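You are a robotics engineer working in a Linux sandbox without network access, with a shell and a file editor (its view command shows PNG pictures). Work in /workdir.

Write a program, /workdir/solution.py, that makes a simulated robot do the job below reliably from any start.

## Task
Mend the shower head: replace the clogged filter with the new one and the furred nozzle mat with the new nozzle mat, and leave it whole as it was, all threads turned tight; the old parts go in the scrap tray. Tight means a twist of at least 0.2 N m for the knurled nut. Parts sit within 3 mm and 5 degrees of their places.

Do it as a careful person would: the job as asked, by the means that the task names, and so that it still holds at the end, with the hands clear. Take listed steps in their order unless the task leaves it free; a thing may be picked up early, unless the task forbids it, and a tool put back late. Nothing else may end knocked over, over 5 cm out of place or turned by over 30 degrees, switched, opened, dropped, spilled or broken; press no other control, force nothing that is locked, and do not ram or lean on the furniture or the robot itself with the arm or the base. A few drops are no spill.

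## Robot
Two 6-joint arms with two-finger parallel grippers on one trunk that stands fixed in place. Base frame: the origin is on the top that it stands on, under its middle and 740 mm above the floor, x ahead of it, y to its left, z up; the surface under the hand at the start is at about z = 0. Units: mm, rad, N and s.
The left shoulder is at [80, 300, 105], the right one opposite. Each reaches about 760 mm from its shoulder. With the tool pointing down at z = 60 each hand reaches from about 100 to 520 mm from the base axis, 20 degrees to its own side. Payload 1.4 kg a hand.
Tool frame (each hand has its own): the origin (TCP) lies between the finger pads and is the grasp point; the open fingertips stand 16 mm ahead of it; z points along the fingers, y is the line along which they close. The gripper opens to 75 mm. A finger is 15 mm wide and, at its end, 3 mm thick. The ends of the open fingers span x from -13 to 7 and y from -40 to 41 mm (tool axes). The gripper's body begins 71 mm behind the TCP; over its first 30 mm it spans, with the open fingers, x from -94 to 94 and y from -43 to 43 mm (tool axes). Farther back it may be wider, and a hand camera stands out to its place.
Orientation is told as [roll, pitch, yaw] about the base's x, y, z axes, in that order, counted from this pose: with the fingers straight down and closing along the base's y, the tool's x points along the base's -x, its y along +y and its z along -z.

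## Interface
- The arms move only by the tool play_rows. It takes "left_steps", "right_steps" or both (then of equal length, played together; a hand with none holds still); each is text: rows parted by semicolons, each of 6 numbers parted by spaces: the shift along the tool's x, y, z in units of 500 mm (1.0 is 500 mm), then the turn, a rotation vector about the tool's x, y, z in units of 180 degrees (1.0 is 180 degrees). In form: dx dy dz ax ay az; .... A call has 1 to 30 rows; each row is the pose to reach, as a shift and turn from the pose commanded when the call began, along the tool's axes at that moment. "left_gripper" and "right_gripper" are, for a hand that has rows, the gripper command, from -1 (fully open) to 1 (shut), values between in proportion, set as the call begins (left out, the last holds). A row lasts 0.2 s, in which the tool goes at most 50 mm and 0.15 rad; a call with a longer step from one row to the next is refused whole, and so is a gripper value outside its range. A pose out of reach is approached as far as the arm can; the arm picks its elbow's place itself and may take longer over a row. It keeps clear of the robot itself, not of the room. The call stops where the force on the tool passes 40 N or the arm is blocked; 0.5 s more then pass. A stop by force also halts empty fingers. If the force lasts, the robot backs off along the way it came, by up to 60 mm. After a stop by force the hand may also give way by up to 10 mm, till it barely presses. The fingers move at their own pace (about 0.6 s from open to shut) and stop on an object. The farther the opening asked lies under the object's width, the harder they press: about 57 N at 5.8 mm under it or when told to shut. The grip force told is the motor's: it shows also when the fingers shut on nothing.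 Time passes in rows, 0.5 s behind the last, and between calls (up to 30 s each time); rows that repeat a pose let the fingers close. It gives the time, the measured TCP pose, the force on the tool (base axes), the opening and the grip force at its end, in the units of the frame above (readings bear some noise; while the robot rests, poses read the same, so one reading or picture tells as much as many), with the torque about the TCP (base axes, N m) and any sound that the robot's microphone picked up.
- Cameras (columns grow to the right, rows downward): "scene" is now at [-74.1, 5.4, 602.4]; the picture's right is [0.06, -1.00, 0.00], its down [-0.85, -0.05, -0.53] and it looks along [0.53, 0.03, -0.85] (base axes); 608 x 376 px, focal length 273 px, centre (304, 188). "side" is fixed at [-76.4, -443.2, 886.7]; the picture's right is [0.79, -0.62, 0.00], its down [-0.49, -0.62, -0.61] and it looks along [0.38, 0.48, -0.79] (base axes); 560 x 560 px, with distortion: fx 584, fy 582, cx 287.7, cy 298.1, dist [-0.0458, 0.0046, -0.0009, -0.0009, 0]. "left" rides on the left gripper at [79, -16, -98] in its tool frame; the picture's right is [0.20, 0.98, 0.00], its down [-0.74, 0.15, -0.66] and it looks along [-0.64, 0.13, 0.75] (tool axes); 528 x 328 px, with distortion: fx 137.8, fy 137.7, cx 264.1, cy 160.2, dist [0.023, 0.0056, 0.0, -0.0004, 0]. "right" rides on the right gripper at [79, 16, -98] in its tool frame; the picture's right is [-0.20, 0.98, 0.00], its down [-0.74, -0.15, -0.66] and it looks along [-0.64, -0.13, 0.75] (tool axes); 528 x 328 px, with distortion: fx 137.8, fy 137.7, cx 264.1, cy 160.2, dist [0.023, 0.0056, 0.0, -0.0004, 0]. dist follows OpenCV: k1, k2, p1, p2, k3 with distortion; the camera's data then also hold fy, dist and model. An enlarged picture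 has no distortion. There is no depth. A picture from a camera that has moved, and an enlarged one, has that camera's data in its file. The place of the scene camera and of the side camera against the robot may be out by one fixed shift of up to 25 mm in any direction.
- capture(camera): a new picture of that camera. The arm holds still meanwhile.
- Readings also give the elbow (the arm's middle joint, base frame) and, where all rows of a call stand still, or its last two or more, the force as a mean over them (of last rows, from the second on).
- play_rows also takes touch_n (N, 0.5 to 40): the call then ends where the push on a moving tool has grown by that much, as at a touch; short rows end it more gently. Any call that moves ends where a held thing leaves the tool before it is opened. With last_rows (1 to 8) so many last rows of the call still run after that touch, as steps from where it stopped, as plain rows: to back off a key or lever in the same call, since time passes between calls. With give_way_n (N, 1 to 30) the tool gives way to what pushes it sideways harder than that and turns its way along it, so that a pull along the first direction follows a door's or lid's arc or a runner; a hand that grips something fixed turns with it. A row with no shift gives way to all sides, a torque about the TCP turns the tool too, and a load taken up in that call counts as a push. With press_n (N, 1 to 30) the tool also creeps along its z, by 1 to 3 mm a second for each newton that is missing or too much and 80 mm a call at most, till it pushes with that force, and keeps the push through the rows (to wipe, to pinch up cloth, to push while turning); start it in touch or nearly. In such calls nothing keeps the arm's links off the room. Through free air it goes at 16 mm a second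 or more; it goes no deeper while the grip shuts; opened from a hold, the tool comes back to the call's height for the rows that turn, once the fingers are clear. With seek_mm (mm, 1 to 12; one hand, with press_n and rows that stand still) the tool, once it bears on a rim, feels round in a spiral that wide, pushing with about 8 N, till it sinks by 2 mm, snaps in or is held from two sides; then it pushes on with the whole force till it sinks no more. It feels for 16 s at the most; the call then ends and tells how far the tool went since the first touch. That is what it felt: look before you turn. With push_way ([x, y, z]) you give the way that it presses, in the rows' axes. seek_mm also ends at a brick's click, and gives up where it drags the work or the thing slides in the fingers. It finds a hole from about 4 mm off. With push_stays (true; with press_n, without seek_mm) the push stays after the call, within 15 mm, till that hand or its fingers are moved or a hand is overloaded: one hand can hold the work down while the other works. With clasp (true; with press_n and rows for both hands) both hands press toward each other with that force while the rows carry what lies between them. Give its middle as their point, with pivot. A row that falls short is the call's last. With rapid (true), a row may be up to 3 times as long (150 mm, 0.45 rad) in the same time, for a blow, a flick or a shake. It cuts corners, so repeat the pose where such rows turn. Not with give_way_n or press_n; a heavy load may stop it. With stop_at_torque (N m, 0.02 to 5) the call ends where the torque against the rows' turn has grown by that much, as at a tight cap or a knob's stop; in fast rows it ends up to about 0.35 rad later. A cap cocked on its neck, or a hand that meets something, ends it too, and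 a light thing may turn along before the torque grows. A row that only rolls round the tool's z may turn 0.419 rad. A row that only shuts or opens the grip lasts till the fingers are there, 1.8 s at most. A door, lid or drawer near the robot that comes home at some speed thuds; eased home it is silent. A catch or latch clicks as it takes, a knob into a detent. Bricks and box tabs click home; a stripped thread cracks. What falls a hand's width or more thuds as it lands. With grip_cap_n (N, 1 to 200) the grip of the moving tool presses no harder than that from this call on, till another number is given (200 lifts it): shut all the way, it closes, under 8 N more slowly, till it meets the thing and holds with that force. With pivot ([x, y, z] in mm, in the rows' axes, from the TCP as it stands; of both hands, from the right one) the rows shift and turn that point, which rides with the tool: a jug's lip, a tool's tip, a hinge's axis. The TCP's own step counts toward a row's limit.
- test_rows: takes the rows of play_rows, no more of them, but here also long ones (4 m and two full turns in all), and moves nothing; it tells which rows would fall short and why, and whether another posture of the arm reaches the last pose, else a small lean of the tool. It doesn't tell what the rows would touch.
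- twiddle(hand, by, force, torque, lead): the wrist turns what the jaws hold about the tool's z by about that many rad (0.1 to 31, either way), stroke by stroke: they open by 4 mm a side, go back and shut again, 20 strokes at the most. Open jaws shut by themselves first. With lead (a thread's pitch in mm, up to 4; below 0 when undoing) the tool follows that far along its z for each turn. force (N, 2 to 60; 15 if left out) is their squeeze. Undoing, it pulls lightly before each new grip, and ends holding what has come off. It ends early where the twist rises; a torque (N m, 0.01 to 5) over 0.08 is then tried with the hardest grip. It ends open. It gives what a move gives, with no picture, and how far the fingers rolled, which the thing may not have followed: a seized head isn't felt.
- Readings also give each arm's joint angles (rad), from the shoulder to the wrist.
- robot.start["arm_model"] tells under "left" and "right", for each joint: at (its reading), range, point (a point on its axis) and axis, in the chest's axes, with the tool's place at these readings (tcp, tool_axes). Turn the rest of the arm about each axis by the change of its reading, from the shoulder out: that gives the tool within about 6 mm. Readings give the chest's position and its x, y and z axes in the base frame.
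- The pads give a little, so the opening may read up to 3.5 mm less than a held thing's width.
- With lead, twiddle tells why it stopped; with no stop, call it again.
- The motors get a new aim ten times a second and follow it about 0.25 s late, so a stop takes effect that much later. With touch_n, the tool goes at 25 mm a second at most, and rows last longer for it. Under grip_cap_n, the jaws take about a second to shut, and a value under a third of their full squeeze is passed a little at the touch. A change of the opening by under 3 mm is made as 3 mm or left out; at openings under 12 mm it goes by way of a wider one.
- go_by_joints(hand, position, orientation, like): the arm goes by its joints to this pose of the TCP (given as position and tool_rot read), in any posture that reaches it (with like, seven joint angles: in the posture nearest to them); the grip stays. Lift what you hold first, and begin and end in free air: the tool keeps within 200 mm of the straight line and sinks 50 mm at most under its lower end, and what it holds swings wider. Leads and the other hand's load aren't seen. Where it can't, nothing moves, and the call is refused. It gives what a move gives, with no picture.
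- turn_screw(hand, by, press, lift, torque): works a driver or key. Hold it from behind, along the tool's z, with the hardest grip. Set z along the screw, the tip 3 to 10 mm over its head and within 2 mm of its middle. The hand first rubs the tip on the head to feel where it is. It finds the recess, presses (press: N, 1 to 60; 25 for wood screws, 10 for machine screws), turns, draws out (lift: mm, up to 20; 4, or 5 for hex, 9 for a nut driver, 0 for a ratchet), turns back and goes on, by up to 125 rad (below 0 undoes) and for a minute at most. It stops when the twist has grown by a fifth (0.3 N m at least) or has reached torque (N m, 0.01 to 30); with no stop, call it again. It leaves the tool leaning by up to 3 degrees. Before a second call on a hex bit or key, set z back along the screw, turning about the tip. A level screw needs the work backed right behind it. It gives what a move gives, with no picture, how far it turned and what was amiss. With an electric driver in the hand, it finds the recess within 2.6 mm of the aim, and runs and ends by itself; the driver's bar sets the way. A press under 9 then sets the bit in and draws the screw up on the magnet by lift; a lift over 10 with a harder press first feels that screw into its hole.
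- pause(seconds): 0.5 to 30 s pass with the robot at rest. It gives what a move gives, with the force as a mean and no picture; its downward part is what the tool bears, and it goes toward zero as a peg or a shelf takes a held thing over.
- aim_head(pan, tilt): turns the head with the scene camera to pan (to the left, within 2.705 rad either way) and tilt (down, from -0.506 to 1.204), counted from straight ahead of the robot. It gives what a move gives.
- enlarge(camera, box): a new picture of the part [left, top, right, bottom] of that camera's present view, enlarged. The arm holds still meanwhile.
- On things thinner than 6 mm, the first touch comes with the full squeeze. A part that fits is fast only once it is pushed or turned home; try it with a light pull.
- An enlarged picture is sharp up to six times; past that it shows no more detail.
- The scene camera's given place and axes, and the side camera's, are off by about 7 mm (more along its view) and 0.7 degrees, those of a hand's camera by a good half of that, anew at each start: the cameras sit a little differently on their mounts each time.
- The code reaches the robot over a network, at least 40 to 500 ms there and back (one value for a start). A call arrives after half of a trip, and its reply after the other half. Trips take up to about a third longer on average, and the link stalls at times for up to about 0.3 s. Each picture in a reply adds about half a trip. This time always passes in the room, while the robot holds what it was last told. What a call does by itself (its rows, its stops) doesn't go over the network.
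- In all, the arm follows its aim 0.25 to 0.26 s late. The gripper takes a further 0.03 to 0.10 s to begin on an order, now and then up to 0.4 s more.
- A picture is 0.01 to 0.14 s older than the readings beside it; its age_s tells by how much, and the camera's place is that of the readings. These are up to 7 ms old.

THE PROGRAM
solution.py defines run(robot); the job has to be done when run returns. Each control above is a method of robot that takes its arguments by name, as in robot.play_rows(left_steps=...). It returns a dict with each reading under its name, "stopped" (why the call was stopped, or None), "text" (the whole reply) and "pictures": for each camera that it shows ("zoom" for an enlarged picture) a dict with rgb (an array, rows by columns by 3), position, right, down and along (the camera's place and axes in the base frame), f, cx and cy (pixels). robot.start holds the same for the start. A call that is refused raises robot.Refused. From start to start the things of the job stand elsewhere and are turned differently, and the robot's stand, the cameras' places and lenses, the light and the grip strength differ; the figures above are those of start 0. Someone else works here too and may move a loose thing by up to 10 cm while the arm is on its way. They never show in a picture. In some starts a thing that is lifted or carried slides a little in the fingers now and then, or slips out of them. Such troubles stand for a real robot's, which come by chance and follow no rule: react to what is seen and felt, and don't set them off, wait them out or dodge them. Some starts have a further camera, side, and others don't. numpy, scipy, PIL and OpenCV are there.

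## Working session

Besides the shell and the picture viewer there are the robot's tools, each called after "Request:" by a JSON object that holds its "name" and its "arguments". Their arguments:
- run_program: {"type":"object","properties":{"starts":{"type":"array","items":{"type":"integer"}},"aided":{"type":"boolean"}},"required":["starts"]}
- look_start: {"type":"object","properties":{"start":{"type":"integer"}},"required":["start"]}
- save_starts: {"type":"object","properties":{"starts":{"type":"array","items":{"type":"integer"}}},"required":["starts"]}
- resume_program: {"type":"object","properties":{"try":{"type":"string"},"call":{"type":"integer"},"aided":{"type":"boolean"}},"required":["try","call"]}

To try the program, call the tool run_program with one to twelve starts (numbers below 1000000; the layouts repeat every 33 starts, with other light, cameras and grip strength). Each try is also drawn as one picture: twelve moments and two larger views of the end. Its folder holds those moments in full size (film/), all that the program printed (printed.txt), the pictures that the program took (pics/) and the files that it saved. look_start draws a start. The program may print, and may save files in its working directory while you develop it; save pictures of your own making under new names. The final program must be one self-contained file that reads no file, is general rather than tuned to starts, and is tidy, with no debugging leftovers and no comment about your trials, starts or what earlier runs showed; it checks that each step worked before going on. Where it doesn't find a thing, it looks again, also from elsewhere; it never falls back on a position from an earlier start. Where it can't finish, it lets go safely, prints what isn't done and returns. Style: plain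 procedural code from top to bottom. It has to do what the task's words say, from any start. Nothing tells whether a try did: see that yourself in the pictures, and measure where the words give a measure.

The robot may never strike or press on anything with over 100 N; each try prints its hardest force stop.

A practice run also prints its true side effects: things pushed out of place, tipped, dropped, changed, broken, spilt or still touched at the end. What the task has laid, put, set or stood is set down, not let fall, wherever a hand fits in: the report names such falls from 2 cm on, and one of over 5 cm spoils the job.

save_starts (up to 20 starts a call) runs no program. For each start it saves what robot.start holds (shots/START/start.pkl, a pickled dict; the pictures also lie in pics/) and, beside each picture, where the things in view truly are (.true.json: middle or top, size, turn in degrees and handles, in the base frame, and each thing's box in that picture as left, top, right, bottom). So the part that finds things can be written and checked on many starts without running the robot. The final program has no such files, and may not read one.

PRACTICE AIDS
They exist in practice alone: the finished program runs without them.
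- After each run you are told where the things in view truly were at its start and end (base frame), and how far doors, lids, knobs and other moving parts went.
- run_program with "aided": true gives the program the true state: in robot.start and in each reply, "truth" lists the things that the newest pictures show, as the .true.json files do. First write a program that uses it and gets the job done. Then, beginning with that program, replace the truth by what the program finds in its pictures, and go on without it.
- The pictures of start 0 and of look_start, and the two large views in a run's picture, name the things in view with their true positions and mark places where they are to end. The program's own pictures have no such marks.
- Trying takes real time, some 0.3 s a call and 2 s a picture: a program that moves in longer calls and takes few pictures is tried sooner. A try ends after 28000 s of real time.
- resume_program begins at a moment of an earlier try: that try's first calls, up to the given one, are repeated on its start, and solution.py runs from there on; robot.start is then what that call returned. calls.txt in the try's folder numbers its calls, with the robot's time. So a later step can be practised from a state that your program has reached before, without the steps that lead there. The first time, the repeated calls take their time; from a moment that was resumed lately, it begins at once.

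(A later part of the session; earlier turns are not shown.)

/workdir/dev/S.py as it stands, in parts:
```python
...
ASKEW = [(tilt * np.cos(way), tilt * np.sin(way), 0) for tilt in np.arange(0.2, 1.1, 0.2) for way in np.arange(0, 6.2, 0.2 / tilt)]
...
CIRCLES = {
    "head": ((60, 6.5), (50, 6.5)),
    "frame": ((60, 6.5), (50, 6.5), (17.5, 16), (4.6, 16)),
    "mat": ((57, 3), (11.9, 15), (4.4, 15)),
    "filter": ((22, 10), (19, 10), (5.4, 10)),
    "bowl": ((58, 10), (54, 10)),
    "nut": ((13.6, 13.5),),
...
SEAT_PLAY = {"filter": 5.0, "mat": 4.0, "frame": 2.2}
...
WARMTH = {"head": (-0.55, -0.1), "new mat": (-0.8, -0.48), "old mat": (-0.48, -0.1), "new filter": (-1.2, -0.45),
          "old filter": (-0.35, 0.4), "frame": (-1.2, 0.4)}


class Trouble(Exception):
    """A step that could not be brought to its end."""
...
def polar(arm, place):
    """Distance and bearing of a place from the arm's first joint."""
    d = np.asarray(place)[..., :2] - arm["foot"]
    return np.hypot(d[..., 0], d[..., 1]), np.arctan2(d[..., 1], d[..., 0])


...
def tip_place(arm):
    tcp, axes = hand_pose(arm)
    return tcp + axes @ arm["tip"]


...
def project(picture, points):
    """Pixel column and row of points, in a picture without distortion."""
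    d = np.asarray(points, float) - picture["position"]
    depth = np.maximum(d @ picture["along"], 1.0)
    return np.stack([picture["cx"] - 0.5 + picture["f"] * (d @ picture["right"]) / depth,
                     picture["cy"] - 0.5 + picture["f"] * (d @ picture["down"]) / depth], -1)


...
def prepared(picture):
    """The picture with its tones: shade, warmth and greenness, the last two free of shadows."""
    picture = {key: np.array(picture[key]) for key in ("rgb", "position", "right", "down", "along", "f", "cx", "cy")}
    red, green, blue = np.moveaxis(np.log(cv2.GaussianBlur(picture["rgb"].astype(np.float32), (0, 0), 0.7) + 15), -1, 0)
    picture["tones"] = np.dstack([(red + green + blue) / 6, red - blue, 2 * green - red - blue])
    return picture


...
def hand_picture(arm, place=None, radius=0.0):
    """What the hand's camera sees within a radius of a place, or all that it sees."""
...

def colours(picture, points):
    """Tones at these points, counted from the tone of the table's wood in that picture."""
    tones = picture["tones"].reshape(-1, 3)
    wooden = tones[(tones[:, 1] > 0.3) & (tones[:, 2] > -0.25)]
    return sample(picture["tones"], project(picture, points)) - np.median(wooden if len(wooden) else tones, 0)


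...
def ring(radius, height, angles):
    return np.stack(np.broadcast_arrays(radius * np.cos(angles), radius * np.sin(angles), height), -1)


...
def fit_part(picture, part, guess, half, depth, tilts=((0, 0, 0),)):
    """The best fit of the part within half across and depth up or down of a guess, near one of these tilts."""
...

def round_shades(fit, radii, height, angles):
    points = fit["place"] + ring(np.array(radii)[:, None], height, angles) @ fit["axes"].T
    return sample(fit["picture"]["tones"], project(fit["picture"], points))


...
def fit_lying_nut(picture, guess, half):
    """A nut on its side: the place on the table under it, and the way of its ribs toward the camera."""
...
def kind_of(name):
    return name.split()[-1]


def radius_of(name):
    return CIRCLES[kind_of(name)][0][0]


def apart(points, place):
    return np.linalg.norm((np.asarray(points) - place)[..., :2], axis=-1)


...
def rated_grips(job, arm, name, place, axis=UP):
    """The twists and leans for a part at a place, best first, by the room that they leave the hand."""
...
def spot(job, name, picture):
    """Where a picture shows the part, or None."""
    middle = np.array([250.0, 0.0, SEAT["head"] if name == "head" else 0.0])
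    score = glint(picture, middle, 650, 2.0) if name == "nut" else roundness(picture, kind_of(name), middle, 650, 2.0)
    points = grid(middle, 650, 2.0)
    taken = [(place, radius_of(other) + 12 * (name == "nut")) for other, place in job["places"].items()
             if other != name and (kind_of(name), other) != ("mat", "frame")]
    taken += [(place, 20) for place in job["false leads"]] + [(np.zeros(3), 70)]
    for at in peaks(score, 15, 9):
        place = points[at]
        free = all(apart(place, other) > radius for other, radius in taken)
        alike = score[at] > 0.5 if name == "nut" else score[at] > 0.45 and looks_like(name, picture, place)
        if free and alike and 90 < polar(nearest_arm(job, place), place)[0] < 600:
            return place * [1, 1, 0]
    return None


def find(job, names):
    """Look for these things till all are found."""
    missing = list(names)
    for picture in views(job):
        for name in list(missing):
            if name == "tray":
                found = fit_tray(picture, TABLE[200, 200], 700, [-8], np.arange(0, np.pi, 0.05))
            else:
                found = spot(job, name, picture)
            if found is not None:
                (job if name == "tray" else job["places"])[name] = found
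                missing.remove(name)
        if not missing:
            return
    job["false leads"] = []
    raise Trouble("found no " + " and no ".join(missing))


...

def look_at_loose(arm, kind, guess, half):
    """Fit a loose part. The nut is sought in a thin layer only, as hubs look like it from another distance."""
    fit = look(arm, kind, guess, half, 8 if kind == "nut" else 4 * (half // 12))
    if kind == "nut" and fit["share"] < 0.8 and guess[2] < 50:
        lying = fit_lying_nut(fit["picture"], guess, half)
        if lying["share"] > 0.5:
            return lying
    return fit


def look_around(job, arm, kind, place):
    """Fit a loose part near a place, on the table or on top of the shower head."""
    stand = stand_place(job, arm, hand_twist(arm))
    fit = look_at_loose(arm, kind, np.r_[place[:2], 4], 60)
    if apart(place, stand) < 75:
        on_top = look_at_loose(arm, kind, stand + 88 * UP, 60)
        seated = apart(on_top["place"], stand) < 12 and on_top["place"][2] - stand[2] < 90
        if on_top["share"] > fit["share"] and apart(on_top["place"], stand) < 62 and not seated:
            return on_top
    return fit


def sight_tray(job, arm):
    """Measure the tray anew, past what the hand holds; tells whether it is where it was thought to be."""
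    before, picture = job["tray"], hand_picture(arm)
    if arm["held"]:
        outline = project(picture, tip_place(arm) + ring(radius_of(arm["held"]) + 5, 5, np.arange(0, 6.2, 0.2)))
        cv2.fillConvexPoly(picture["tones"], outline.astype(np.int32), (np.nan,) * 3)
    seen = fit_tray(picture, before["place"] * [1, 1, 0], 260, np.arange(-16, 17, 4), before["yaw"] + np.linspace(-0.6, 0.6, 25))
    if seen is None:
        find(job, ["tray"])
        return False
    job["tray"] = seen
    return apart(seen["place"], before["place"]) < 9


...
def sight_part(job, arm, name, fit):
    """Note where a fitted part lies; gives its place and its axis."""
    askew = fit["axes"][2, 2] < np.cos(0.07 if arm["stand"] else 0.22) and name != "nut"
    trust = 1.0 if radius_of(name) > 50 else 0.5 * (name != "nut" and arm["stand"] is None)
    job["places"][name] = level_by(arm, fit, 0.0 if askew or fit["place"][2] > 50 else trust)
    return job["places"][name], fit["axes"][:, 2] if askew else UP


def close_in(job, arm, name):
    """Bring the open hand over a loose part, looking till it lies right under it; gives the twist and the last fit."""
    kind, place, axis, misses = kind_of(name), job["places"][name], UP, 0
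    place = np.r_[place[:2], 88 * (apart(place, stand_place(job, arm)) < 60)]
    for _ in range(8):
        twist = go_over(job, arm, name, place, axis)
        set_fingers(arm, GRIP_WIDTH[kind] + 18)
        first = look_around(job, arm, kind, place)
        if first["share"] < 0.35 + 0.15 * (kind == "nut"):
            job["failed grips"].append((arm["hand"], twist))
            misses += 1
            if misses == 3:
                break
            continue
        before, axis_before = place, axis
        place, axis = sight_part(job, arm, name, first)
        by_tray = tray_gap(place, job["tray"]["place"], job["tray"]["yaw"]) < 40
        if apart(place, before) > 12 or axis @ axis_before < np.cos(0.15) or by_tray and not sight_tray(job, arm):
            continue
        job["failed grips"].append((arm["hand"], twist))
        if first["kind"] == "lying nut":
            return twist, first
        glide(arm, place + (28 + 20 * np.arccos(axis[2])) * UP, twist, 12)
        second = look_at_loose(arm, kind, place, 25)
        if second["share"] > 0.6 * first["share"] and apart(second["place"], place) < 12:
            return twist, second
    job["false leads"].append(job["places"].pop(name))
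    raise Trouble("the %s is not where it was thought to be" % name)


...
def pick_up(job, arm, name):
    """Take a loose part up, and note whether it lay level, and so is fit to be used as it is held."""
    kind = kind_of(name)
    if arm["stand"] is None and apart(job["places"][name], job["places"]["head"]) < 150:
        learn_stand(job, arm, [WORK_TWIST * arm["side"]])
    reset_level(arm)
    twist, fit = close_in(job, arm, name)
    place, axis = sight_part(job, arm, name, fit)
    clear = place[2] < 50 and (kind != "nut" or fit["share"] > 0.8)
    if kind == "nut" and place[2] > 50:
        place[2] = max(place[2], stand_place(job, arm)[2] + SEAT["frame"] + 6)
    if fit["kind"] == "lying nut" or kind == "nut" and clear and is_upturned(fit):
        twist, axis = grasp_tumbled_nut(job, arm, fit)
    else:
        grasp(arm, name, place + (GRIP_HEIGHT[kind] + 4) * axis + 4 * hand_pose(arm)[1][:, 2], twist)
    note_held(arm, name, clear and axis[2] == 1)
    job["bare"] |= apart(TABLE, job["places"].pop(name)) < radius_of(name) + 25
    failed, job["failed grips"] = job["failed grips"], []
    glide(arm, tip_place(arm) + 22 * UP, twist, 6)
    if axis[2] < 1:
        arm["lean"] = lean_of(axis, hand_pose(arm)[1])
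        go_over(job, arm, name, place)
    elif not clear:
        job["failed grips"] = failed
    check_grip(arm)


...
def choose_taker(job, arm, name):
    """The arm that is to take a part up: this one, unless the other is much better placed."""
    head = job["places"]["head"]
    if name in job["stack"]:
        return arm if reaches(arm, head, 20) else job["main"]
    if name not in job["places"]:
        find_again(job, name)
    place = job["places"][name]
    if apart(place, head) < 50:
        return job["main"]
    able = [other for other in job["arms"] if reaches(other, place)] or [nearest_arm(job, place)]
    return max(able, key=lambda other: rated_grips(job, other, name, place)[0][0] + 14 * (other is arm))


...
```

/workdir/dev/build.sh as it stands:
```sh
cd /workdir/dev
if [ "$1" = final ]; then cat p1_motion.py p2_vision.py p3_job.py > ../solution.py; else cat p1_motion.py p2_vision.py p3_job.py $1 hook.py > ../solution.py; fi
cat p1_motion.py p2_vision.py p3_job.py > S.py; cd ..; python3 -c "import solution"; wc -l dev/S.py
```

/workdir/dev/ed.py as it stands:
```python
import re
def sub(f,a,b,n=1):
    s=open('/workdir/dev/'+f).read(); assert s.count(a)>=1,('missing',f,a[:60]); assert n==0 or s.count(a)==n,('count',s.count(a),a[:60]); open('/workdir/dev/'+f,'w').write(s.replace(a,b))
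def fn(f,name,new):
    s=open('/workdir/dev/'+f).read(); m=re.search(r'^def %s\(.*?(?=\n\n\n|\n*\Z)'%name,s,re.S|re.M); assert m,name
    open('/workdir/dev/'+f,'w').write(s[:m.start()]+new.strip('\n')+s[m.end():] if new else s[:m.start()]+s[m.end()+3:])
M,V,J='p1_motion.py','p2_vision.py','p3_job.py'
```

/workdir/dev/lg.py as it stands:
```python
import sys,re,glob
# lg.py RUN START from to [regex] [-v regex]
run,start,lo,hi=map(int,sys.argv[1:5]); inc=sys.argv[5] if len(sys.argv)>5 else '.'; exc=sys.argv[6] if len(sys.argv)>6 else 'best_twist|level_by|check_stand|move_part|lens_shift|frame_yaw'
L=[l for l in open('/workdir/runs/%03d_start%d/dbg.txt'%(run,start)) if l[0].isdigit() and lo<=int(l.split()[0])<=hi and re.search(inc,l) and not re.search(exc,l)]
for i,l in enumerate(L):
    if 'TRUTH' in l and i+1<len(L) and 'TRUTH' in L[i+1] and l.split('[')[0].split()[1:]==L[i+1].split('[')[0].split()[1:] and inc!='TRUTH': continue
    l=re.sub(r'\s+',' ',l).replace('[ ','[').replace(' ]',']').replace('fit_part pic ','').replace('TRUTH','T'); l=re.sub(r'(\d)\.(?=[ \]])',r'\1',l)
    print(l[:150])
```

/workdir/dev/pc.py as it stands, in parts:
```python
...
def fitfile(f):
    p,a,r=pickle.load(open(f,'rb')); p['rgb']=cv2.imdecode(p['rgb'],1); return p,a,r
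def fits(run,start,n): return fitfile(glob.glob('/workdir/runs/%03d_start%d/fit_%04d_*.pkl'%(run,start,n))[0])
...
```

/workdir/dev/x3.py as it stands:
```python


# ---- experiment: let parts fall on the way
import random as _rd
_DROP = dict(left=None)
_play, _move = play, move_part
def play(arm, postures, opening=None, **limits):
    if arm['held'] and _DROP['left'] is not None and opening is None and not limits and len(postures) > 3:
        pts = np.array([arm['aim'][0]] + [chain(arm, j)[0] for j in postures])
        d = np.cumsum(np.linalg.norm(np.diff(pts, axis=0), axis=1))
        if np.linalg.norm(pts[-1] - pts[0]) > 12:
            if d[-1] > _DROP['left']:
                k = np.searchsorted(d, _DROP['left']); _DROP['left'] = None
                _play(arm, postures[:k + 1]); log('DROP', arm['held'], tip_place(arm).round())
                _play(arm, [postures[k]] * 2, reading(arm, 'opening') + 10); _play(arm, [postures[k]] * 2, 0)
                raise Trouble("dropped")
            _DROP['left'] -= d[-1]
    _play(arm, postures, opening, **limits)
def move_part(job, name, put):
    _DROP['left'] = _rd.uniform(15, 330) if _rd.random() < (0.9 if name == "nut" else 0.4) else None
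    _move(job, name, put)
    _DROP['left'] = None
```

View /workdir/pics/m.png

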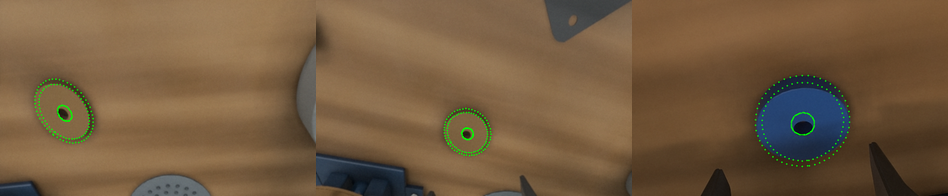

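```bash
cd /workdir/dev && python3 lg.py 37 12 328 518 "" "spot .*-> $|settle|rated|level_by|ASKEW" | cut -c1-140 | awk 'NR<=14 || NR>18' | head -70
```

```text
328 T clogged filter [348, -181, 122, -43, 0] 
328 scrap R 
330 T clogged filter [408, -259, 131, -74, 3] 
330 DROP old filter [433 -257 122] 
331 T clogged filter [392, -257, 30, -117, 180] 
331 TEXT ['heard: thud'] 
332 go_over R old filter [496 -336 75] TROUBLE dropped 
332 recover old filter 
334 choose_taker R old filter -> R 
334 pick_up R old filter 
336 go_over R old filter [433.2 -257.2 0] [0 0 1] -> -0.29 
338 filter [433.2 -257.2 4] 60 20 -> fit[415.3 -253.9 22] tilt[2 -0.3] 0.39 
340 go_over R old filter [412.9 -253.6 27.5] [-0.1 0.2 1] -> -1.53 
342 filter [412.9 -253.6 4] 60 20 -> fit[414.9 -255.2 19.5] tilt[-0.7 -1.8] 0.34 
352 go_over R old filter [419 -258.9 27.1] [-0.6 0.5 0.6] -> -0.81 
354 filter [419 -258.9 4] 60 20 -> fit[414.6 -253.5 23.7] tilt[3.2 1.4] 0.36 
356 go_over R old filter [418.7 -259.1 26.8] [-0.5 0.6 0.6] -> -1.01 
358 filter [418.7 -259.1 4] 60 20 -> fit[414.6 -254.4 23.1] tilt[5 5.9] 0.39 
360 go_over R old filter [414.6 -254.4 23.1] [0.1 -0.1 1] -> -0.54 
362 filter [414.6 -254.4 4] 60 20 -> fit[413.9 -254.1 23.8] tilt[0.3 1.7] 0.35 
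364 go_over R old filter [410.1 -251.4 32.7] [-0.1 -0.1 1] -> -1.86 
366 filter [410.1 -251.4 4] 60 20 -> fit[414.9 -254 21.3] tilt[-10 2.9] 0.39 
366 pick_up R old filter TROUBLE the old filter is not where it was thought to be 
366 recover old filter 
366 find (old filter) 
368 spot old filter pic -> 
369 spot old filter pic -> 
370 spot old filter pic -> 
371 spot old filter pic -> 
372 spot old filter pic -> 
373 spot old filter pic -> 
375 spot old filter pic -> 
377 spot old filter pic -> 
379 spot old filter pic -> 
382 spot old filter pic -> 
383 spot old filter pic -> 
385 spot old filter pic -> 
386 spot old filter pic -> 
388 spot old filter pic -> 
389 spot old filter pic -> 
391 spot old filter pic -> 
392 spot old filter pic -> 
395 spot old filter pic -> 
396 spot old filter pic -> 
398 spot old filter pic -> 
399 spot old filter pic -> 
401 spot old filter pic -> [436 -256 0] 
401 choose_taker R old filter -> R 
401 pick_up R old filter 
403 go_over R old filter [436 -256 0] [0 0 1] -> -0.29 
405 filter [436 -256 4] 60 20 -> fit[415.9 -254.8 21.8] tilt[1.6 -0.5] 0.38 
407 go_over R old filter [416 -254.1 23.3] [-0.2 -0.1 1] -> 0.30 
409 filter [416 -254.1 4] 60 20 -> fit[413.3 -254.9 24.3] tilt[0.9 -8.1] 0.35 
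410 fit_tray pic [496 -336 0] 260 arr arr -> {0.92 [492 -336 0] -0.05} 
410 sight_tray R -> True 
412 filter [413.5 -254.7 24] 25 8 -> fit[415.9 -253.9 21.2] tilt[-0.1 0.5] 0.37 
416 recover old filter 
416 choose_taker R old filter -> R 
416 pick_up R old filter 
418 go_over R old filter [415.9 -253.9 0] [0 0 1] -> -1.75 
420 filter [415.9 -253.9 4] 60 20 -> fit[414.9 -255 19.5] tilt[0 -0.3] 0.36 
422 go_over R old filter [415 -253.8 21.4] [0.1 0.1 1] -> 0.92 
424 filter [415 -253.8 4] 60 20 -> fit[413.5 -257.3 28.6] tilt[-4.2 -7.6] 0.36 
426 go_over R old filter [413.5 -257.3 28.6] [-0.1 0.1 1] -> -0.89 
428 filter [413.5 -257.3 4] 60 20 -> fit[414.7 -254.3 23.6] tilt[2.8 3.1] 0.36 
430 go_over R old filter [414.7 -254.3 23.6] [0.1 -0 1] -> -1.41 
432 filter [414.7 -254.3 4] 60 20 -> fit[414.6 -253.2 21.8] tilt[-9.3 0.8] 0.43 
434 go_over R old filter [414 -253.7 21.4] [0.1 0.2 1] -> 0.88 
436 filter [414 -253.7 4] 60 20 -> fit[414.8 -256.1 25] tilt[0.6 -7.1] 0.38 
438 go_over R old filter [414.8 -256.1 25] [-0.1 -0 1] -> -0.36 
```

```bash
cd /workdir/dev && python3 lg.py 37 12 438 518 "T |grasp|sink|free_spot|scrap|set_aside|pick_up|TROUBLE" | cut -c1-140 | head -40; ls ../runs/037_start12/film | head -20
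```

```text
452 grasp R old filter [422.8 -260.7 15.3] -0.36 -> at[422.9 -260.4 15.5] F[-0 0 -0] Tz0.01 o40.3 g53 
456 set_aside R (R) 
457 free_spot old filter (R R) -> [220 -184 0] 
471 sink R [220 -184 19.6] -1.90 -30.00 -> -1.30 at[220.8 -184.6 -0.9] F[1 1 2] Tz-0.07 o40.6 g53 
473 pick_up R old filter 
493 grasp R old filter [160.6 -112.6 1.2] -1.90 -> at[161.4 -113 1.3] F[0 0 0] Tz0.00 o42.5 g53 
495 scrap R 
514 sink R [432.1 -333 22] -0.15 -26.00 -> 1.40 at[433 -332.7 2.3] F[4 0 1] Tz0.06 o42.5 g53 
518 pick_up R new filter 
00_0s.png
01_64s.png
02_117s.png
03_250s.png
04_388s.png
05_627s.png
06_776s.png
07_849s.png
08_1005s.png
09_1303s.png
10_1341s.png
11_1554s.png
```

```bash
cd /workdir/dev && cat > t53.py <<'EOF'
import glob,re,os,numpy as np,S,pc,collections
W=collections.defaultdict(list)
for d in sorted(glob.glob('/workdir/runs/03[3-7]_start*')+glob.glob('/workdir/runs/02[5-9]_start*')):
    if not os.path.exists(d+'/dbg.txt') or d.endswith('037_start12'): continue
    s=open(d+'/dbg.txt').read()
    for m in re.finditer(r'^(\d+) +pick_up +[LR] ((?:old|new) \w+)(.*?)^(\d+) +(?:grasp|recover)',s,re.S|re.M):
        for n in range(int(m[1]),int(m[4])):
            for f in glob.glob(d+'/fit_%04d_%s.pkl'%(n,m[2].split()[1])):
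                p,a,r=pc.fitfile(f)
                if r['share']<0.5 or r['place'][2]>45: continue
                P=S.prepared(p); rad,h=S.CIRCLES[a[0]][0]
                c=S.colours(P,r['place']+S.ring(rad*np.array([[.45],[.6],[.75]]),h,np.arange(0,6.28,.15))@r['axes'].T)
                W[m[2]].append((round(float(np.nanmedian(c[...,1])),2),d[-11:],n))
for k,v in W.items():
    v.sort(); print(k,len(v),np.percentile([x[0] for x in v],[0,2,10,50,90,98,100]).round(2),v[:2],v[-2:])
EOF
python3 t53.py; cat > t54.py <<'EOF'
import glob,numpy as np,S,pc
S.CIRCLES['back']=((22,10),(5.4,10))
for st,ns in ((7,(345,349,351,361,366)),(12,(338,342,412,522,527,533,550))):
    for n in ns:
        p,a,r=pc.fits(37,st,n); P=S.prepared(p); q=S.fit_part(P,'back',a[1],a[2],8 if a[2]<30 else 20)
        print(st,n,r['place'].round(),round(r['share'],2),'|',q['place'].round(),round(q['share'],2),np.degrees(np.arccos(q['axes'][2,2])).round())
EOF
python3 t54.py
```

```text
new filter 317 [-1.46 -0.58 -0.57 -0.54 -0.5  -0.47 -0.43] [(-1.46, '/037_start7', 507), (-0.59, '033_start27', 275)] [(-0.44, '/033_start3', 334), (-0.43, '034_start74', 306)]
new mat 176 [-0.62 -0.62 -0.61 -0.59 -0.55 -0.52 -0.5 ] [(-0.62, '033_start28', 355), (-0.62, '034_start28', 368)] [(-0.5, '034_start74', 353), (-0.5, '034_start74', 359)]
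old mat 29 [-0.59 -0.44 -0.32 -0.28 -0.24 -0.21 -0.2 ] [(-0.59, '034_start71', 368), (-0.33, '/037_start4', 667)] [(-0.22, '036_start22', 336), (-0.2, '/037_start7', 236)]
old filter 10 [-0.05 -0.05 -0.04  0.02  0.18  0.19  0.19] [(-0.05, '037_start32', 395), (-0.04, '037_start32', 361)] [(0.18, '/037_start7', 288), (0.19, '/037_start4', 722)]
7 345 [ 123. -105.    7.] 0.48 | [ 122. -105.    8.] 0.68 10.0
7 349 [ 123. -106.    4.] 0.45 | [ 120. -105.    5.] 0.7 9.0
7 351 [ 121. -101.    5.] 0.34 | [ 120. -101.    4.] 0.68 1.0
7 361 [106. -99.  35.] 0.38 | [ 121. -101.   23.] 0.67 1.0
7 366 [ 102. -495.   53.] 0.4 | [  91. -498.   45.] 0.65 1.0
12 338 [ 413. -254.   28.] 0.42 | [ 415. -254.   22.] 0.63 2.0
12 342 [ 414. -254.   22.] 0.46 | [ 415. -255.   20.] 0.56 4.0
12 412 [ 401. -258.   38.] 0.35 | [ 416. -254.   21.] 0.6 1.0
12 522 [ 207. -174.   19.] 0.39 | [ 219. -175.   -3.] 0.58 0.0
12 527 [ 213. -179.   10.] 0.42 | [ 220. -175.   -5.] 0.53 1.0
12 533 [ 214. -180.    8.] 0.4 | [ 218. -177.   -1.] 0.0 9.0
12 550 [ 218. -167.   -1.] 0.35 | [ 219. -174.   -5.] 0.53 1.0
```

```bash
cd /workdir/dev && sed -i "s/((22,10),(5.4,10))/((22,10),(22,0),(5.4,10))/" t54.py && cat >> t54.py <<'EOF'
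import re,os
print('upright ones with low share')
for d in sorted(glob.glob('/workdir/runs/03[3-7]_start*')):
    if d[-11:] in ('037_start12','/037_start7'): continue
    s=open(d+'/dbg.txt').read()
    for m in re.finditer(r'^(\d+) +fit_part pic filter \[.*?\] (\d+) (\d+) -> .* ([\d.]+) *\n\d+ +fit_part.*ASKEW.* ([\d.]+)',s,re.M):
        p,a,r=pc.fitfile(d+'/fit_%04d_filter.pkl'%int(m[1])); q=S.fit_part(S.prepared(p),'back',a[1],int(m[2]),int(m[3]))
        print(d[-11:],m[1],m[2],m[4],m[5],round(q['share'],2),end=' | ')
EOF
python3 t54.py
```

```text
7 345 [ 123. -105.    7.] 0.48 | [ 125. -105.    3.] 0.56 3.0
7 349 [ 123. -106.    4.] 0.45 | [ 122. -105.    3.] 0.63 14.0
7 351 [ 121. -101.    5.] 0.34 | [ 120. -101.    4.] 0.55 1.0
7 361 [106. -99.  35.] 0.38 | [ 121. -101.   23.] 0.57 2.0
7 366 [ 102. -495.   53.] 0.4 | [  91. -498.   45.] 0.51 1.0
12 338 [ 413. -254.   28.] 0.42 | [ 416. -254.   21.] 0.48 2.0
12 342 [ 414. -254.   22.] 0.46 | [ 415. -254.   21.] 0.45 5.0
12 412 [ 401. -258.   38.] 0.35 | [ 417. -254.   20.] 0.53 0.0
12 522 [ 207. -174.   19.] 0.39 | [ 220. -175.   -5.] 0.5 1.0
12 527 [ 213. -179.   10.] 0.42 | [ 220. -174.   -5.] 0.5 2.0
12 533 [ 214. -180.    8.] 0.4 | [ 218. -177.    7.] 0.34 8.0
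12 550 [ 218. -167.   -1.] 0.35 | [ 218. -174.   -5.] 0.44 1.0
upright ones with low share
/033_start2 282 12 0.54 0.74 0.55 | 033_start55 267 12 0.53 0.67 0.51 | /033_start6 248 60 0.00 0.34 0.0 | /033_start6 252 60 0.00 0.30 0.0 | /033_start6 256 60 0.00 0.19 0.0 | 033_start60 249 12 0.54 0.59 0.68 | 034_start61 240 12 0.49 0.55 0.63 | 034_start73 252 25 0.16 0.22 0.18 | 034_start76 226 12 0.54 0.57 0.56 | 035_start91 243 12 0.54 0.53 0.58 | /037_start0 378 60 0.51 0.65 0.6 | 037_start20 317 60 0.00 0.39 0.1 | 037_start20 321 60 0.12 0.27 0.15 | 037_start20 325 60 0.11 0.25 0.12 | 037_start20 329 60 0.11 0.29 0.14 | 
```

```bash
cd /workdir/dev && cat > e14.py <<'EOF'
from ed import *
sub(M,'''    "bowl": ((58''','''    "upturned filter": ((22, 10), (5.4, 10)),
    "bowl": ((58''')
sub(M,'''"frame": (-1.2, 0.4)}
''','''"frame": (-1.2, 0.4)}
NEW_IF_COOLER = {"mat": -0.41, "filter": -0.25}
''')
sub(V,'''def colours(picture, points):''','''def blank_out(picture, place, radius):
    """Take a round part out of the picture's tones."""
    outline = project(picture, place + ring(radius + 5, 5, np.arange(0, 6.2, 0.2)))
    cv2.fillConvexPoly(picture["tones"], np.clip(outline, -9999, 9999).astype(np.int32), (np.nan,) * 3)


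def colours(picture, points):''')
sub(V,"np.median(wooden if len(wooden) else tones, 0)","np.nanmedian(wooden if len(wooden) else tones, 0)")
sub(V,'''def round_shades(fit''','''def fit_any_way(picture, part, guess, half, depth):
    """Fit a part: level if it seems so, else askew or, a filter, by its plain underside."""
    fit = fit_part(picture, part, guess, half, depth)
    if fit["share"] < 0.55 and part in SEAT_PLAY:
        askew = fit_part(picture, part, guess, half, 1.5 * depth + 12, ASKEW)
        if askew["share"] > max(0.38, fit["share"] + 0.03):
            fit = askew
    if fit["share"] < 0.5 and part == "filter":
        upturned = fit_part(picture, "upturned filter", guess, half, depth)
        if upturned["share"] > 0.5:
            fit = upturned
    return fit


def face_warmth(fit):
    radius, height = CIRCLES[fit["kind"]][0]
    face = ring(radius * np.array([[0.45], [0.6], [0.75]]), height, np.arange(0, 6.28, 0.15))
    return np.median(np.nan_to_num(colours(fit["picture"], fit["place"] + face @ fit["axes"].T)[..., 1]))


def round_shades(fit''')
fn(J,'look','''
def look(arm, name, guess, half, depth):
    """Fit a part in a new picture of the hand's camera, passing over the old one for the new and the new for the old."""
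    kind, picture = kind_of(name), hand_picture(arm, guess, radius_of(name) + half + 10)
    fit = fit_any_way(picture, kind, guess, half, depth)
    if name != kind and (face_warmth(fit) < NEW_IF_COOLER[kind]) != name.startswith("new"):
        blank_out(picture, fit["place"], radius_of(name))
        fit = fit_any_way(picture, kind, guess, half, depth)
    return fit
''')
fn(J,'look_at_loose','''
def look_at_loose(arm, name, guess, half):
    """Fit a loose part. The nut is sought in a thin layer only, as hubs look like it from another distance."""
    fit = look(arm, name, guess, half, 8 if name == "nut" else 4 * (half // 12))
    if name == "nut" and fit["share"] < 0.8 and guess[2] < 50:
        lying = fit_lying_nut(fit["picture"], guess, half)
        if lying["share"] > 0.5:
            return lying
    return fit
''')
sub(J,"def look_around(job, arm, kind, place)","def look_around(job, arm, name, place)")
sub(J,"look_at_loose(arm, kind,","look_at_loose(arm, name,",3)
sub(J,"look_around(job, arm, kind, place)","look_around(job, arm, name, place)")
sub(J,'''        outline = project(picture, tip_place(arm) + ring(radius_of(arm["held"]) + 5, 5, np.arange(0, 6.2, 0.2)))
        cv2.fillConvexPoly(picture["tones"], outline.astype(np.int32), (np.nan,) * 3)
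''','''        blank_out(picture, tip_place(arm), radius_of(arm["held"]))
''')
sub(J,'''    askew = fit["axes"][2, 2] < np.cos(0.07 if arm["stand"] else 0.22) and name != "nut"
''','''    exact = arm["stand"] and fit["kind"] == kind_of(name)
    askew = fit["axes"][2, 2] < np.cos(0.07 if exact else 0.22) and name != "nut"
''')
sub(J,'''    place, axis = sight_part(job, arm, name, fit)
    clear =''','''    place, axis = sight_part(job, arm, name, fit)
    if name == "new filter" and face_warmth(fit) < WARMTH[name][0]:
        raise Trouble("the new filter lies upside down")
    clear =''')
sub(J,'''    return max(able, key=lambda other: rated_grips(job, other, name, place)[0][0] + 14 * (other is arm))
''','''    ratings = [rated_grips(job, other, name, place)[0][0] + 14 * (other is arm) for other in able]
    if max(ratings) < -300:
        job["false leads"].append(job["places"].pop(name))
        job["failed grips"] = []
        raise Trouble("no hand gets at the " + name)
    return able[np.argmax(ratings)]
''')
sub(J,'''    job["false leads"].append(job["places"].pop(name))
    raise Trouble("the %s is not where it was thought to be" % name)''','''    raise false_lead(job, name, "the %s is not where it was thought to be" % name)''')
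sub(J,'''        job["false leads"].append(job["places"].pop(name))
        job["failed grips"] = []
        raise Trouble("no hand gets at the " + name)''','''        raise false_lead(job, name, "no hand gets at the " + name)''')
sub(J,'''def find(job, names):''','''def false_lead(job, name, why):
    """Give a part's supposed place up, so that it is sought elsewhere; gives the trouble to raise."""
    job["false leads"].append(job["places"].pop(name))
    job["failed grips"] = []
    return Trouble(why)


def find(job, names):''')
sub(J,"and 90 < polar(","and 110 < polar(")
EOF
python3 e14.py && sed -i 's/(0.9 if name == "nut" else 0.4)/(0.9 if "filter" in name else 0.3)/' x3.py && sh build.sh x3.py && python3 -m pyflakes S.py 2>&1 | head; python3 lg.py 37 4 148 300 "T knur|grasp|is_up|shows|lying| nut \[" "go_over|settle|rated" | cut -c1-125 | head -60
```

```text
1538 dev/S.py
python3.13: No module named pyflakes
150 T knurled nut [272, 80, 133, -23, 0] 
150 DROP nut [288 84 122] 
151 T knurled nut [284, 145, 12, 54, 152] 
165 nut [287 84.4 4] 60 8 -> fit[297.1 125.7 -2.2] tilt[1.3 4.4] 0.42 
165 fit_lying_nut pic [287 84.4 4] 60 -> fit[302.3 143.4 0] tilt[0 0] 0.42 
166 nut [294.2 66.1 87.4] 60 8 -> fit[261.2 97.1 96.5] tilt[0.9 2.5] 0.44 
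170 nut [287 84.4 4] 60 8 -> fit[290.3 89.8 4] tilt[0.2 -1.1] 0.36 
170 fit_lying_nut pic [287 84.4 4] 60 -> fit[252.3 30.7 0] tilt[0 0] 0.29 
171 nut [293.6 66.9 87.1] 60 8 -> fit[322.8 84.3 79] tilt[4.5 0.3] 0.58 
175 nut [322.8 84.3 4] 60 8 -> fit[359.3 65 0.9] tilt[1.3 1] 0.48 
175 fit_lying_nut pic [322.8 84.3 4] 60 -> fit[338.1 125 0] tilt[0 0] 0.18 
176 nut [293.4 67 87.1] 60 8 -> fit[320.6 84.1 82.9] tilt[5.7 2] 0.51 
178 nut [320.6 84.1 82.9] 25 8 -> fit[322.2 82.2 80.3] tilt[2.5 -3.7] 0.42 
182 grasp L nut [322.2 82.2 88.7] 0.29 TROUBLE the fingers do not get down beside the nut 
193 nut [322.2 82.2 4] 60 8 -> fit[348.2 100.2 -4.7] tilt[-1.9 -3.3] 0.41 
193 fit_lying_nut pic [322.2 82.2 4] 60 -> fit[346.5 26.4 0] tilt[0 0] 0.35 
194 nut [291.9 66.8 86.9] 60 8 -> fit[284.8 33.4 91.5] tilt[2.4 2.3] 0.48 
198 nut [322.2 82.2 4] 60 8 -> fit[335.9 106.3 17.3] tilt[-0.8 3.8] 0.47 
198 fit_lying_nut pic [322.2 82.2 4] 60 -> fit[325 32 0] tilt[0 0] 0.35 
199 nut [291.4 65.9 87] 60 8 -> fit[319.9 69.8 96.8] tilt[-2.3 1.1] 0.59 
203 nut [319.9 69.8 4] 60 8 -> fit[276 120.7 -1.9] tilt[2.5 -2.4] 0.47 
203 fit_lying_nut pic [319.9 69.8 4] 60 -> fit[354.7 15.7 0] tilt[0 0] 0.35 
204 nut [292.5 67.2 86.9] 60 8 -> fit[291.3 70.9 84.9] tilt[-1.6 -3.6] 0.40 
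208 nut [319.9 69.8 4] 60 8 -> fit[336.2 69.9 17.2] tilt[-3.4 3.1] 0.49 
208 fit_lying_nut pic [319.9 69.8 4] 60 -> fit[318.3 30.9 0] tilt[0 0] 0.28 
209 nut [291.4 65.9 87] 60 8 -> fit[290.3 28.3 89.5] tilt[-0.4 -2.6] 0.56 
213 nut [290.3 28.3 4] 60 8 -> fit[288.5 9.4 -34.4] tilt[-2 -1] 0.00 
213 fit_lying_nut pic [290.3 28.3 4] 60 -> fit[234.9 81.6 0] tilt[0 0] 0.37 
214 nut [291.4 65.9 87] 60 8 -> fit[284.7 24.2 86.5] tilt[-1.2 -0.6] 0.51 
216 nut [284.7 24.2 86.5] 25 8 -> fit[283.7 21.2 87.1] tilt[-4.4 -0.1] 0.42 
224 grasp L nut [283.7 21.2 89.6] 1.90 TROUBLE the fingers did not get the nut 
228 nut [283.7 21.2 4] 60 8 -> fit[280.5 25.4 11.5] tilt[-2.9 -0.6] 0.41 
228 fit_lying_nut pic [283.7 21.2 4] 60 -> fit[249.5 62.7 0] tilt[0 0] 0.32 
229 nut [293.7 66.8 87.2] 60 8 -> fit[275.4 41.6 100.6] tilt[4.4 0.2] 0.52 
233 nut [275.4 41.6 4] 60 8 -> fit[285.4 6 1.7] tilt[0.5 1.4] 0.32 
233 fit_lying_nut pic [275.4 41.6 4] 60 -> fit[240.8 78.9 0] tilt[0 0] 0.39 
234 nut [291.4 65.9 87] 60 8 -> fit[284.2 26.3 86.6] tilt[0.2 -1.8] 0.51 
238 nut [284.2 26.3 4] 60 8 -> fit[280.8 24.4 13.6] tilt[-2.7 -3.5] 0.45 
238 fit_lying_nut pic [284.2 26.3 4] 60 -> fit[251.8 69.5 0] tilt[0 0] 0.28 
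239 nut [293.7 66.8 87.2] 60 8 -> fit[329.2 79.5 74.6] tilt[1.3 -2.2] 0.52 
243 nut [329.2 79.5 4] 60 8 -> fit[300.9 125 -9.3] tilt[0.2 -0.9] 0.47 
243 fit_lying_nut pic [329.2 79.5 4] 60 -> fit[272.4 107 0] tilt[0 0] 0.11 
244 nut [294.3 65.4 87.6] 60 8 -> fit[321.5 60.7 92.1] tilt[-0.4 2.8] 0.51 
248 nut [321.5 60.7 4] 60 8 -> fit[356 64.1 4.8] tilt[4 1.4] 0.49 
248 fit_lying_nut pic [321.5 60.7 4] 60 -> fit[377.2 89 0] tilt[0 0] 0.27 
249 nut [293.7 66.8 87.2] 60 8 -> fit[301 69.9 67.8] tilt[-0.2 -3.2] 0.00 
253 nut [321.5 60.7 4] 60 8 -> fit[307.9 34.7 10.4] tilt[2.4 0.4] 0.00 
253 fit_lying_nut pic [321.5 60.7 4] 60 -> fit[359.8 10.5 0] tilt[0 0] 0.33 
254 nut [292.9 67.2 87] 60 8 -> fit[292.5 65 87.6] tilt[0.3 -3.8] 0.38 
258 nut [321.5 60.7 4] 60 8 -> fit[353.1 55.3 -16.5] tilt[-1.2 -1.2] 0.00 
258 fit_lying_nut pic [321.5 60.7 4] 60 -> fit[358.3 74 0] tilt[0 0] 0.30 
259 nut [294.2 65.6 87.5] 60 8 -> fit[318 58 94.9] tilt[-3.1 -0.5] 0.48 
265 nut [298 156 4] 60 8 -> fit[297.6 145.6 19.4] tilt[1.4 -1.4] 0.71 
265 fit_lying_nut pic [298 156 4] 60 -> fit[296.8 150 0] tilt[0 0] 0.62 
268 fit_lying_nut pic [296.8 150 0] 20 -> fit[300.9 150.4 0] tilt[0 0] 0.69 
268 shows_bore fit[300.9 150.4 0] tilt[0 0] 0.69 -> False 
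283 T knurled nut [308, 132, 8, 144, 180] 
283 grasp_tumbled_nut L fit[296.8 150 0] tilt[0 0] 0.62 TROUBLE the fingers did not get the nut 
289 nut [296.8 150 4] 60 8 -> fit[326 133.1 -1.1] tilt[-1.3 -0.8] 0.89 
293 nut [326 133.1 4] 60 8 -> fit[320.4 135.6 -4.1] tilt[-0.6 -0.8] 0.66 
```

```bash
cd /workdir/dev && python3 - <<'EOF'
from ed import *
sub(J,'''        if on_top["share"] > fit["share"] and apart(on_top["place"], stand) < 62 and not seated:''','''        likelier = on_top["share"] > max(fit["share"], 0.65 * (name == "nut"))
        if likelier and apart(on_top["place"], stand) < 62 and not seated:''')
EOF
sh build.sh x3.py
```

```text
1539 dev/S.py
```

Request:
{"name": "run_program", "arguments": {"starts": [7,12,1,2,9,11,15,18], "aided": true}}

```text
start 7: the program ran to its end; ended at 1658 s after 776 calls; force stops 0; side effects: none; picture: runs/038_start7/film.png
truly, at the start (base frame, mm): new filter middle [118.0, -54.0, 5.0], turned -20.0 degrees; new nozzle mat middle [120.0, 123.0, 8.0], turned 139.0 degrees; face frame middle [256.0, -42.0, 89.0], turned -89.0 degrees; knurled nut middle [256.0, -42.0, 105.0], turned -89.0 degrees; furred nozzle mat middle [256.0, -42.0, 85.0], turned -89.0 degrees; scrap tray top [326.0, -253.0, 4.0], turned -86.0 degrees; scrap tray middle [326.0, -253.0, 13.0], turned -86.0 degrees; shower head leaflet middle [596.0, -25.0, 133.0], turned -91.0 degrees
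truly, at the end (base frame, mm): new filter middle [256.0, -41.0, 73.0], turned -102.0 degrees; new nozzle mat middle [256.0, -42.0, 85.0], turned 91.0 degrees; face frame middle [256.0, -41.0, 89.0], turned -89.0 degrees; knurled nut middle [256.0, -42.0, 105.0], turned -42.0 degrees; clogged filter middle [317.0, -196.0, 9.0], turned 5.0 degrees; furred nozzle mat middle [326.0, -278.0, 11.0], turned -130.0 degrees; scrap tray top [325.0, -253.0, 4.0], turned -86.0 degrees; scrap tray middle [325.0, -253.0, 13.0], turned -86.0 degrees; shower head leaflet middle [596.0, -25.0, 133.0], turned -91.0 degrees
The shower head is mended.

start 12: the program ran to its end; ended at 988 s after 531 calls; force stops 0; side effects: none; picture: runs/038_start12/film.png
truly, at the start (base frame, mm): new filter middle [137.0, -117.0, 5.0], turned 83.0 degrees; new nozzle mat middle [224.0, -27.0, 8.0], turned -149.0 degrees; face frame middle [348.0, -181.0, 89.0], turned -43.0 degrees; knurled nut middle [348.0, -181.0, 105.0], turned -43.0 degrees; furred nozzle mat middle [348.0, -181.0, 85.0], turned -43.0 degrees; scrap tray top [474.0, -342.0, 4.0], turned -4.0 degrees; scrap tray middle [474.0, -342.0, 13.0], turned -4.0 degrees; shower head leaflet middle [520.0, 127.0, 133.0], turned -53.0 degrees
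truly, at the end (base frame, mm): new filter middle [137.0, -117.0, 5.0], turned 83.0 degrees; new nozzle mat middle [224.0, -27.0, 8.0], turned -149.0 degrees; face frame middle [348.0, -181.0, 89.0], turned -43.0 degrees; knurled nut middle [355.0, -143.0, 94.0], turned -111.0 degrees; furred nozzle mat middle [348.0, -181.0, 85.0], turned -43.0 degrees; scrap tray top [474.0, -342.0, 4.0], turned -4.0 degrees; scrap tray middle [474.0, -342.0, 13.0], turned -4.0 degrees; shower head leaflet middle [520.0, 127.0, 133.0], turned -53.0 degrees
Not done: unscrewing the nut, taking the frame off, scrapping the furred mat, scrapping the clogged filter, fitting the new filter, fitting the new mat, refitting the frame, tightening the nut, because found no nut.

start 1: the program ran to its end; ended at 1141 s after 561 calls; force stops 0; side effects: none; picture: runs/038_start1/film.png
truly, at the start (base frame, mm): new filter middle [152.0, 23.0, 5.0], turned -28.0 degrees; new nozzle mat middle [190.0, 147.0, 8.0], turned -169.0 degrees; face frame middle [293.0, -29.0, 89.0], turned -93.0 degrees; knurled nut middle [293.0, -29.0, 105.0], turned -93.0 degrees; furred nozzle mat middle [293.0, -29.0, 85.0], turned -93.0 degrees; scrap tray top [238.0, -202.0, 4.0], turned -117.0 degrees; shower head leaflet middle [534.0, -134.0, 133.0], turned -84.0 degrees; scrap tray middle [238.0, -202.0, 13.0], turned -117.0 degrees
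truly, at the end (base frame, mm): new filter middle [152.0, 23.0, 5.0], turned -28.0 degrees; new nozzle mat middle [190.0, 147.0, 8.0], turned -169.0 degrees; face frame middle [218.0, -204.0, 12.0], turned -28.0 degrees; knurled nut middle [313.0, -405.0, 8.0], turned -98.0 degrees; furred nozzle mat middle [294.0, -29.0, 86.0], turned -94.0 degrees; scrap tray top [237.0, -202.0, 4.0], turned -117.0 degrees; scrap tray middle [237.0, -202.0, 13.0], turned -117.0 degrees; shower head leaflet middle [534.0, -134.0, 133.0], turned -84.0 degrees
Not done: taking the frame off, scrapping the furred mat, scrapping the clogged filter, fitting the new filter, fitting the new mat, refitting the frame, tightening the nut, because found no frame.

start 2: the program ran to its end; ended at 1897 s after 768 calls; force stops 0; side effects: none; picture: runs/038_start2/film.png
truly, at the start (base frame, mm): new filter middle [8.0, -127.0, 5.0], turned -166.0 degrees; new nozzle mat middle [330.0, -205.0, 8.0], turned -154.0 degrees; face frame middle [113.0, -116.0, 89.0], turned 84.0 degrees; knurled nut middle [113.0, -116.0, 105.0], turned 84.0 degrees; furred nozzle mat middle [113.0, -116.0, 85.0], turned 84.0 degrees; scrap tray top [223.0, 102.0, 4.0], turned 87.0 degrees; scrap tray middle [223.0, 102.0, 13.0], turned 87.0 degrees
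truly, at the end (base frame, mm): new filter middle [113.0, -117.0, 73.0], turned 36.0 degrees; new nozzle mat middle [114.0, -117.0, 85.0], turned -99.0 degrees; face frame middle [113.0, -117.0, 89.0], turned 83.0 degrees; knurled nut middle [113.0, -116.0, 105.0], turned -85.0 degrees; clogged filter middle [217.0, 41.0, 9.0], turned 166.0 degrees; furred nozzle mat middle [217.0, 125.0, 12.0], turned 92.0 degrees; scrap tray top [223.0, 102.0, 4.0], turned 87.0 degrees; scrap tray middle [223.0, 102.0, 13.0], turned 87.0 degrees
The shower head is mended.

start 9: the program ran to its end; ended at 1588 s after 674 calls; force stops 1, the hardest at 44 N; side effects: rose old filter was dropped, not set down; picture: runs/038_start9/film.png
truly, at the start (base frame, mm): new filter middle [353.0, 89.0, 5.0], turned 23.0 degrees; new nozzle mat middle [376.0, 342.0, 8.0], turned -73.0 degrees; face frame middle [258.0, 36.0, 89.0], turned -85.0 degrees; knurled nut middle [258.0, 36.0, 105.0], turned -85.0 degrees; furred nozzle mat middle [258.0, 36.0, 85.0], turned -85.0 degrees; scrap tray top [299.0, -191.0, 4.0], turned -104.0 degrees; scrap tray middle [299.0, -191.0, 13.0], turned -104.0 degrees; shower head leaflet middle [618.0, 34.0, 133.0], turned -85.0 degrees
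truly, at the end (base frame, mm): new filter middle [258.0, 36.0, 73.0], turned 96.0 degrees; new nozzle mat middle [258.0, 36.0, 85.0], turned -143.0 degrees; face frame middle [258.0, 36.0, 89.0], turned -85.0 degrees; knurled nut middle [258.0, 36.0, 105.0], turned -44.0 degrees; clogged filter middle [311.0, -140.0, 9.0], turned -125.0 degrees; furred nozzle mat middle [292.0, -215.0, 12.0], turned -121.0 degrees; scrap tray top [300.0, -191.0, 4.0], turned -104.0 degrees; scrap tray middle [300.0, -191.0, 13.0], turned -104.0 degrees
The shower head is mended.

start 11: the program ran to its end; ended at 1094 s after 459 calls; force stops 0; side effects: rose old mat was dropped, not set down; picture: runs/038_start11/film.png
truly, at the start (base frame, mm): new filter middle [210.0, -159.0, 5.0], turned -133.0 degrees; new nozzle mat middle [187.0, -6.0, 8.0], turned -41.0 degrees; face frame middle [356.0, -222.0, 89.0], turned -47.0 degrees; knurled nut middle [356.0, -222.0, 105.0], turned -47.0 degrees; furred nozzle mat middle [356.0, -222.0, 85.0], turned -47.0 degrees; scrap tray top [496.0, -408.0, 4.0], turned -69.0 degrees; scrap tray middle [496.0, -408.0, 13.0], turned -69.0 degrees; shower head leaflet middle [612.0, -133.0, 133.0], turned -35.0 degrees
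truly, at the end (base frame, mm): new filter middle [210.0, -159.0, 5.0], turned -133.0 degrees; new nozzle mat middle [187.0, -6.0, 8.0], turned -41.0 degrees; face frame middle [313.0, -483.0, 8.0], turned -111.0 degrees; knurled nut middle [328.0, -373.0, 8.0], turned 121.0 degrees; clogged filter middle [357.0, -221.0, 73.0], turned -48.0 degrees; furred nozzle mat middle [406.0, -323.0, 18.0], turned -152.0 degrees; scrap tray top [497.0, -409.0, 4.0], turned -69.0 degrees; scrap tray middle [497.0, -409.0, 13.0], turned -69.0 degrees; shower head leaflet middle [612.0, -133.0, 133.0], turned -35.0 degrees
Not done: scrapping the furred mat, scrapping the clogged filter, fitting the new filter, fitting the new mat, refitting the frame, tightening the nut, because something is in the right hand's way.

start 15: the program ran to its end; ended at 789 s after 423 calls; force stops 0; side effects: none; picture: runs/038_start15/film.png
truly, at the start (base frame, mm): new filter middle [380.0, -105.0, 5.0], turned -36.0 degrees; new nozzle mat middle [184.0, 72.0, 8.0], turned -129.0 degrees; face frame middle [298.0, -171.0, 89.0], turned -85.0 degrees; knurled nut middle [298.0, -171.0, 105.0], turned -85.0 degrees; furred nozzle mat middle [298.0, -171.0, 85.0], turned -85.0 degrees; scrap tray top [236.0, -403.0, 4.0], turned -96.0 degrees; scrap tray middle [236.0, -403.0, 13.0], turned -96.0 degrees; shower head leaflet middle [643.0, -129.0, 133.0], turned -80.0 degrees
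truly, at the end (base frame, mm): new filter middle [386.0, -104.0, 5.0], turned -34.0 degrees; new nozzle mat middle [184.0, 72.0, 8.0], turned -129.0 degrees; face frame middle [298.0, -172.0, 89.0], turned -88.0 degrees; knurled nut middle [330.0, -226.0, 13.0], turned 158.0 degrees; furred nozzle mat middle [298.0, -171.0, 85.0], turned -84.0 degrees; scrap tray top [236.0, -403.0, 4.0], turned -96.0 degrees; scrap tray middle [236.0, -403.0, 13.0], turned -96.0 degrees
Not done: unscrewing the nut, taking the frame off, scrapping the furred mat, scrapping the clogged filter, fitting the new filter, fitting the new mat, refitting the frame, tightening the nut, because the fingers did not get the nut.

start 18: the program ran to its end; ended at 1762 s after 607 calls; force stops 0; side effects: none; picture: runs/038_start18/film.png
truly, at the start (base frame, mm): new filter middle [78.0, 92.0, 5.0], turned -157.0 degrees; new nozzle mat middle [279.0, 286.0, 8.0], turned 79.0 degrees; face frame middle [274.0, 81.0, 89.0], turned -93.0 degrees; knurled nut middle [274.0, 81.0, 105.0], turned -93.0 degrees; furred nozzle mat middle [274.0, 81.0, 85.0], turned -93.0 degrees; scrap tray top [239.0, -162.0, 4.0], turned -74.0 degrees; shower head leaflet middle [528.0, 175.0, 133.0], turned -84.0 degrees; scrap tray middle [239.0, -162.0, 13.0], turned -74.0 degrees
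truly, at the end (base frame, mm): new filter middle [78.0, 92.0, 5.0], turned -157.0 degrees; new nozzle mat middle [279.0, 286.0, 8.0], turned 79.0 degrees; face frame middle [328.0, 489.0, 8.0], turned -71.0 degrees; knurled nut middle [250.0, 417.0, 8.0], turned 23.0 degrees; clogged filter middle [283.0, 49.0, 73.0], turned 83.0 degrees; furred nozzle mat middle [218.0, -197.0, 12.0], turned -116.0 degrees; scrap tray top [208.0, -172.0, 4.0], turned -72.0 degrees; scrap tray middle [208.0, -172.0, 13.0], turned -72.0 degrees; shower head leaflet middle [528.0, 175.0, 133.0], turned -84.0 degrees
Not done: scrapping the clogged filter, fitting the new filter, fitting the new mat, refitting the frame, tightening the nut, because something is in the right hand's way.
```

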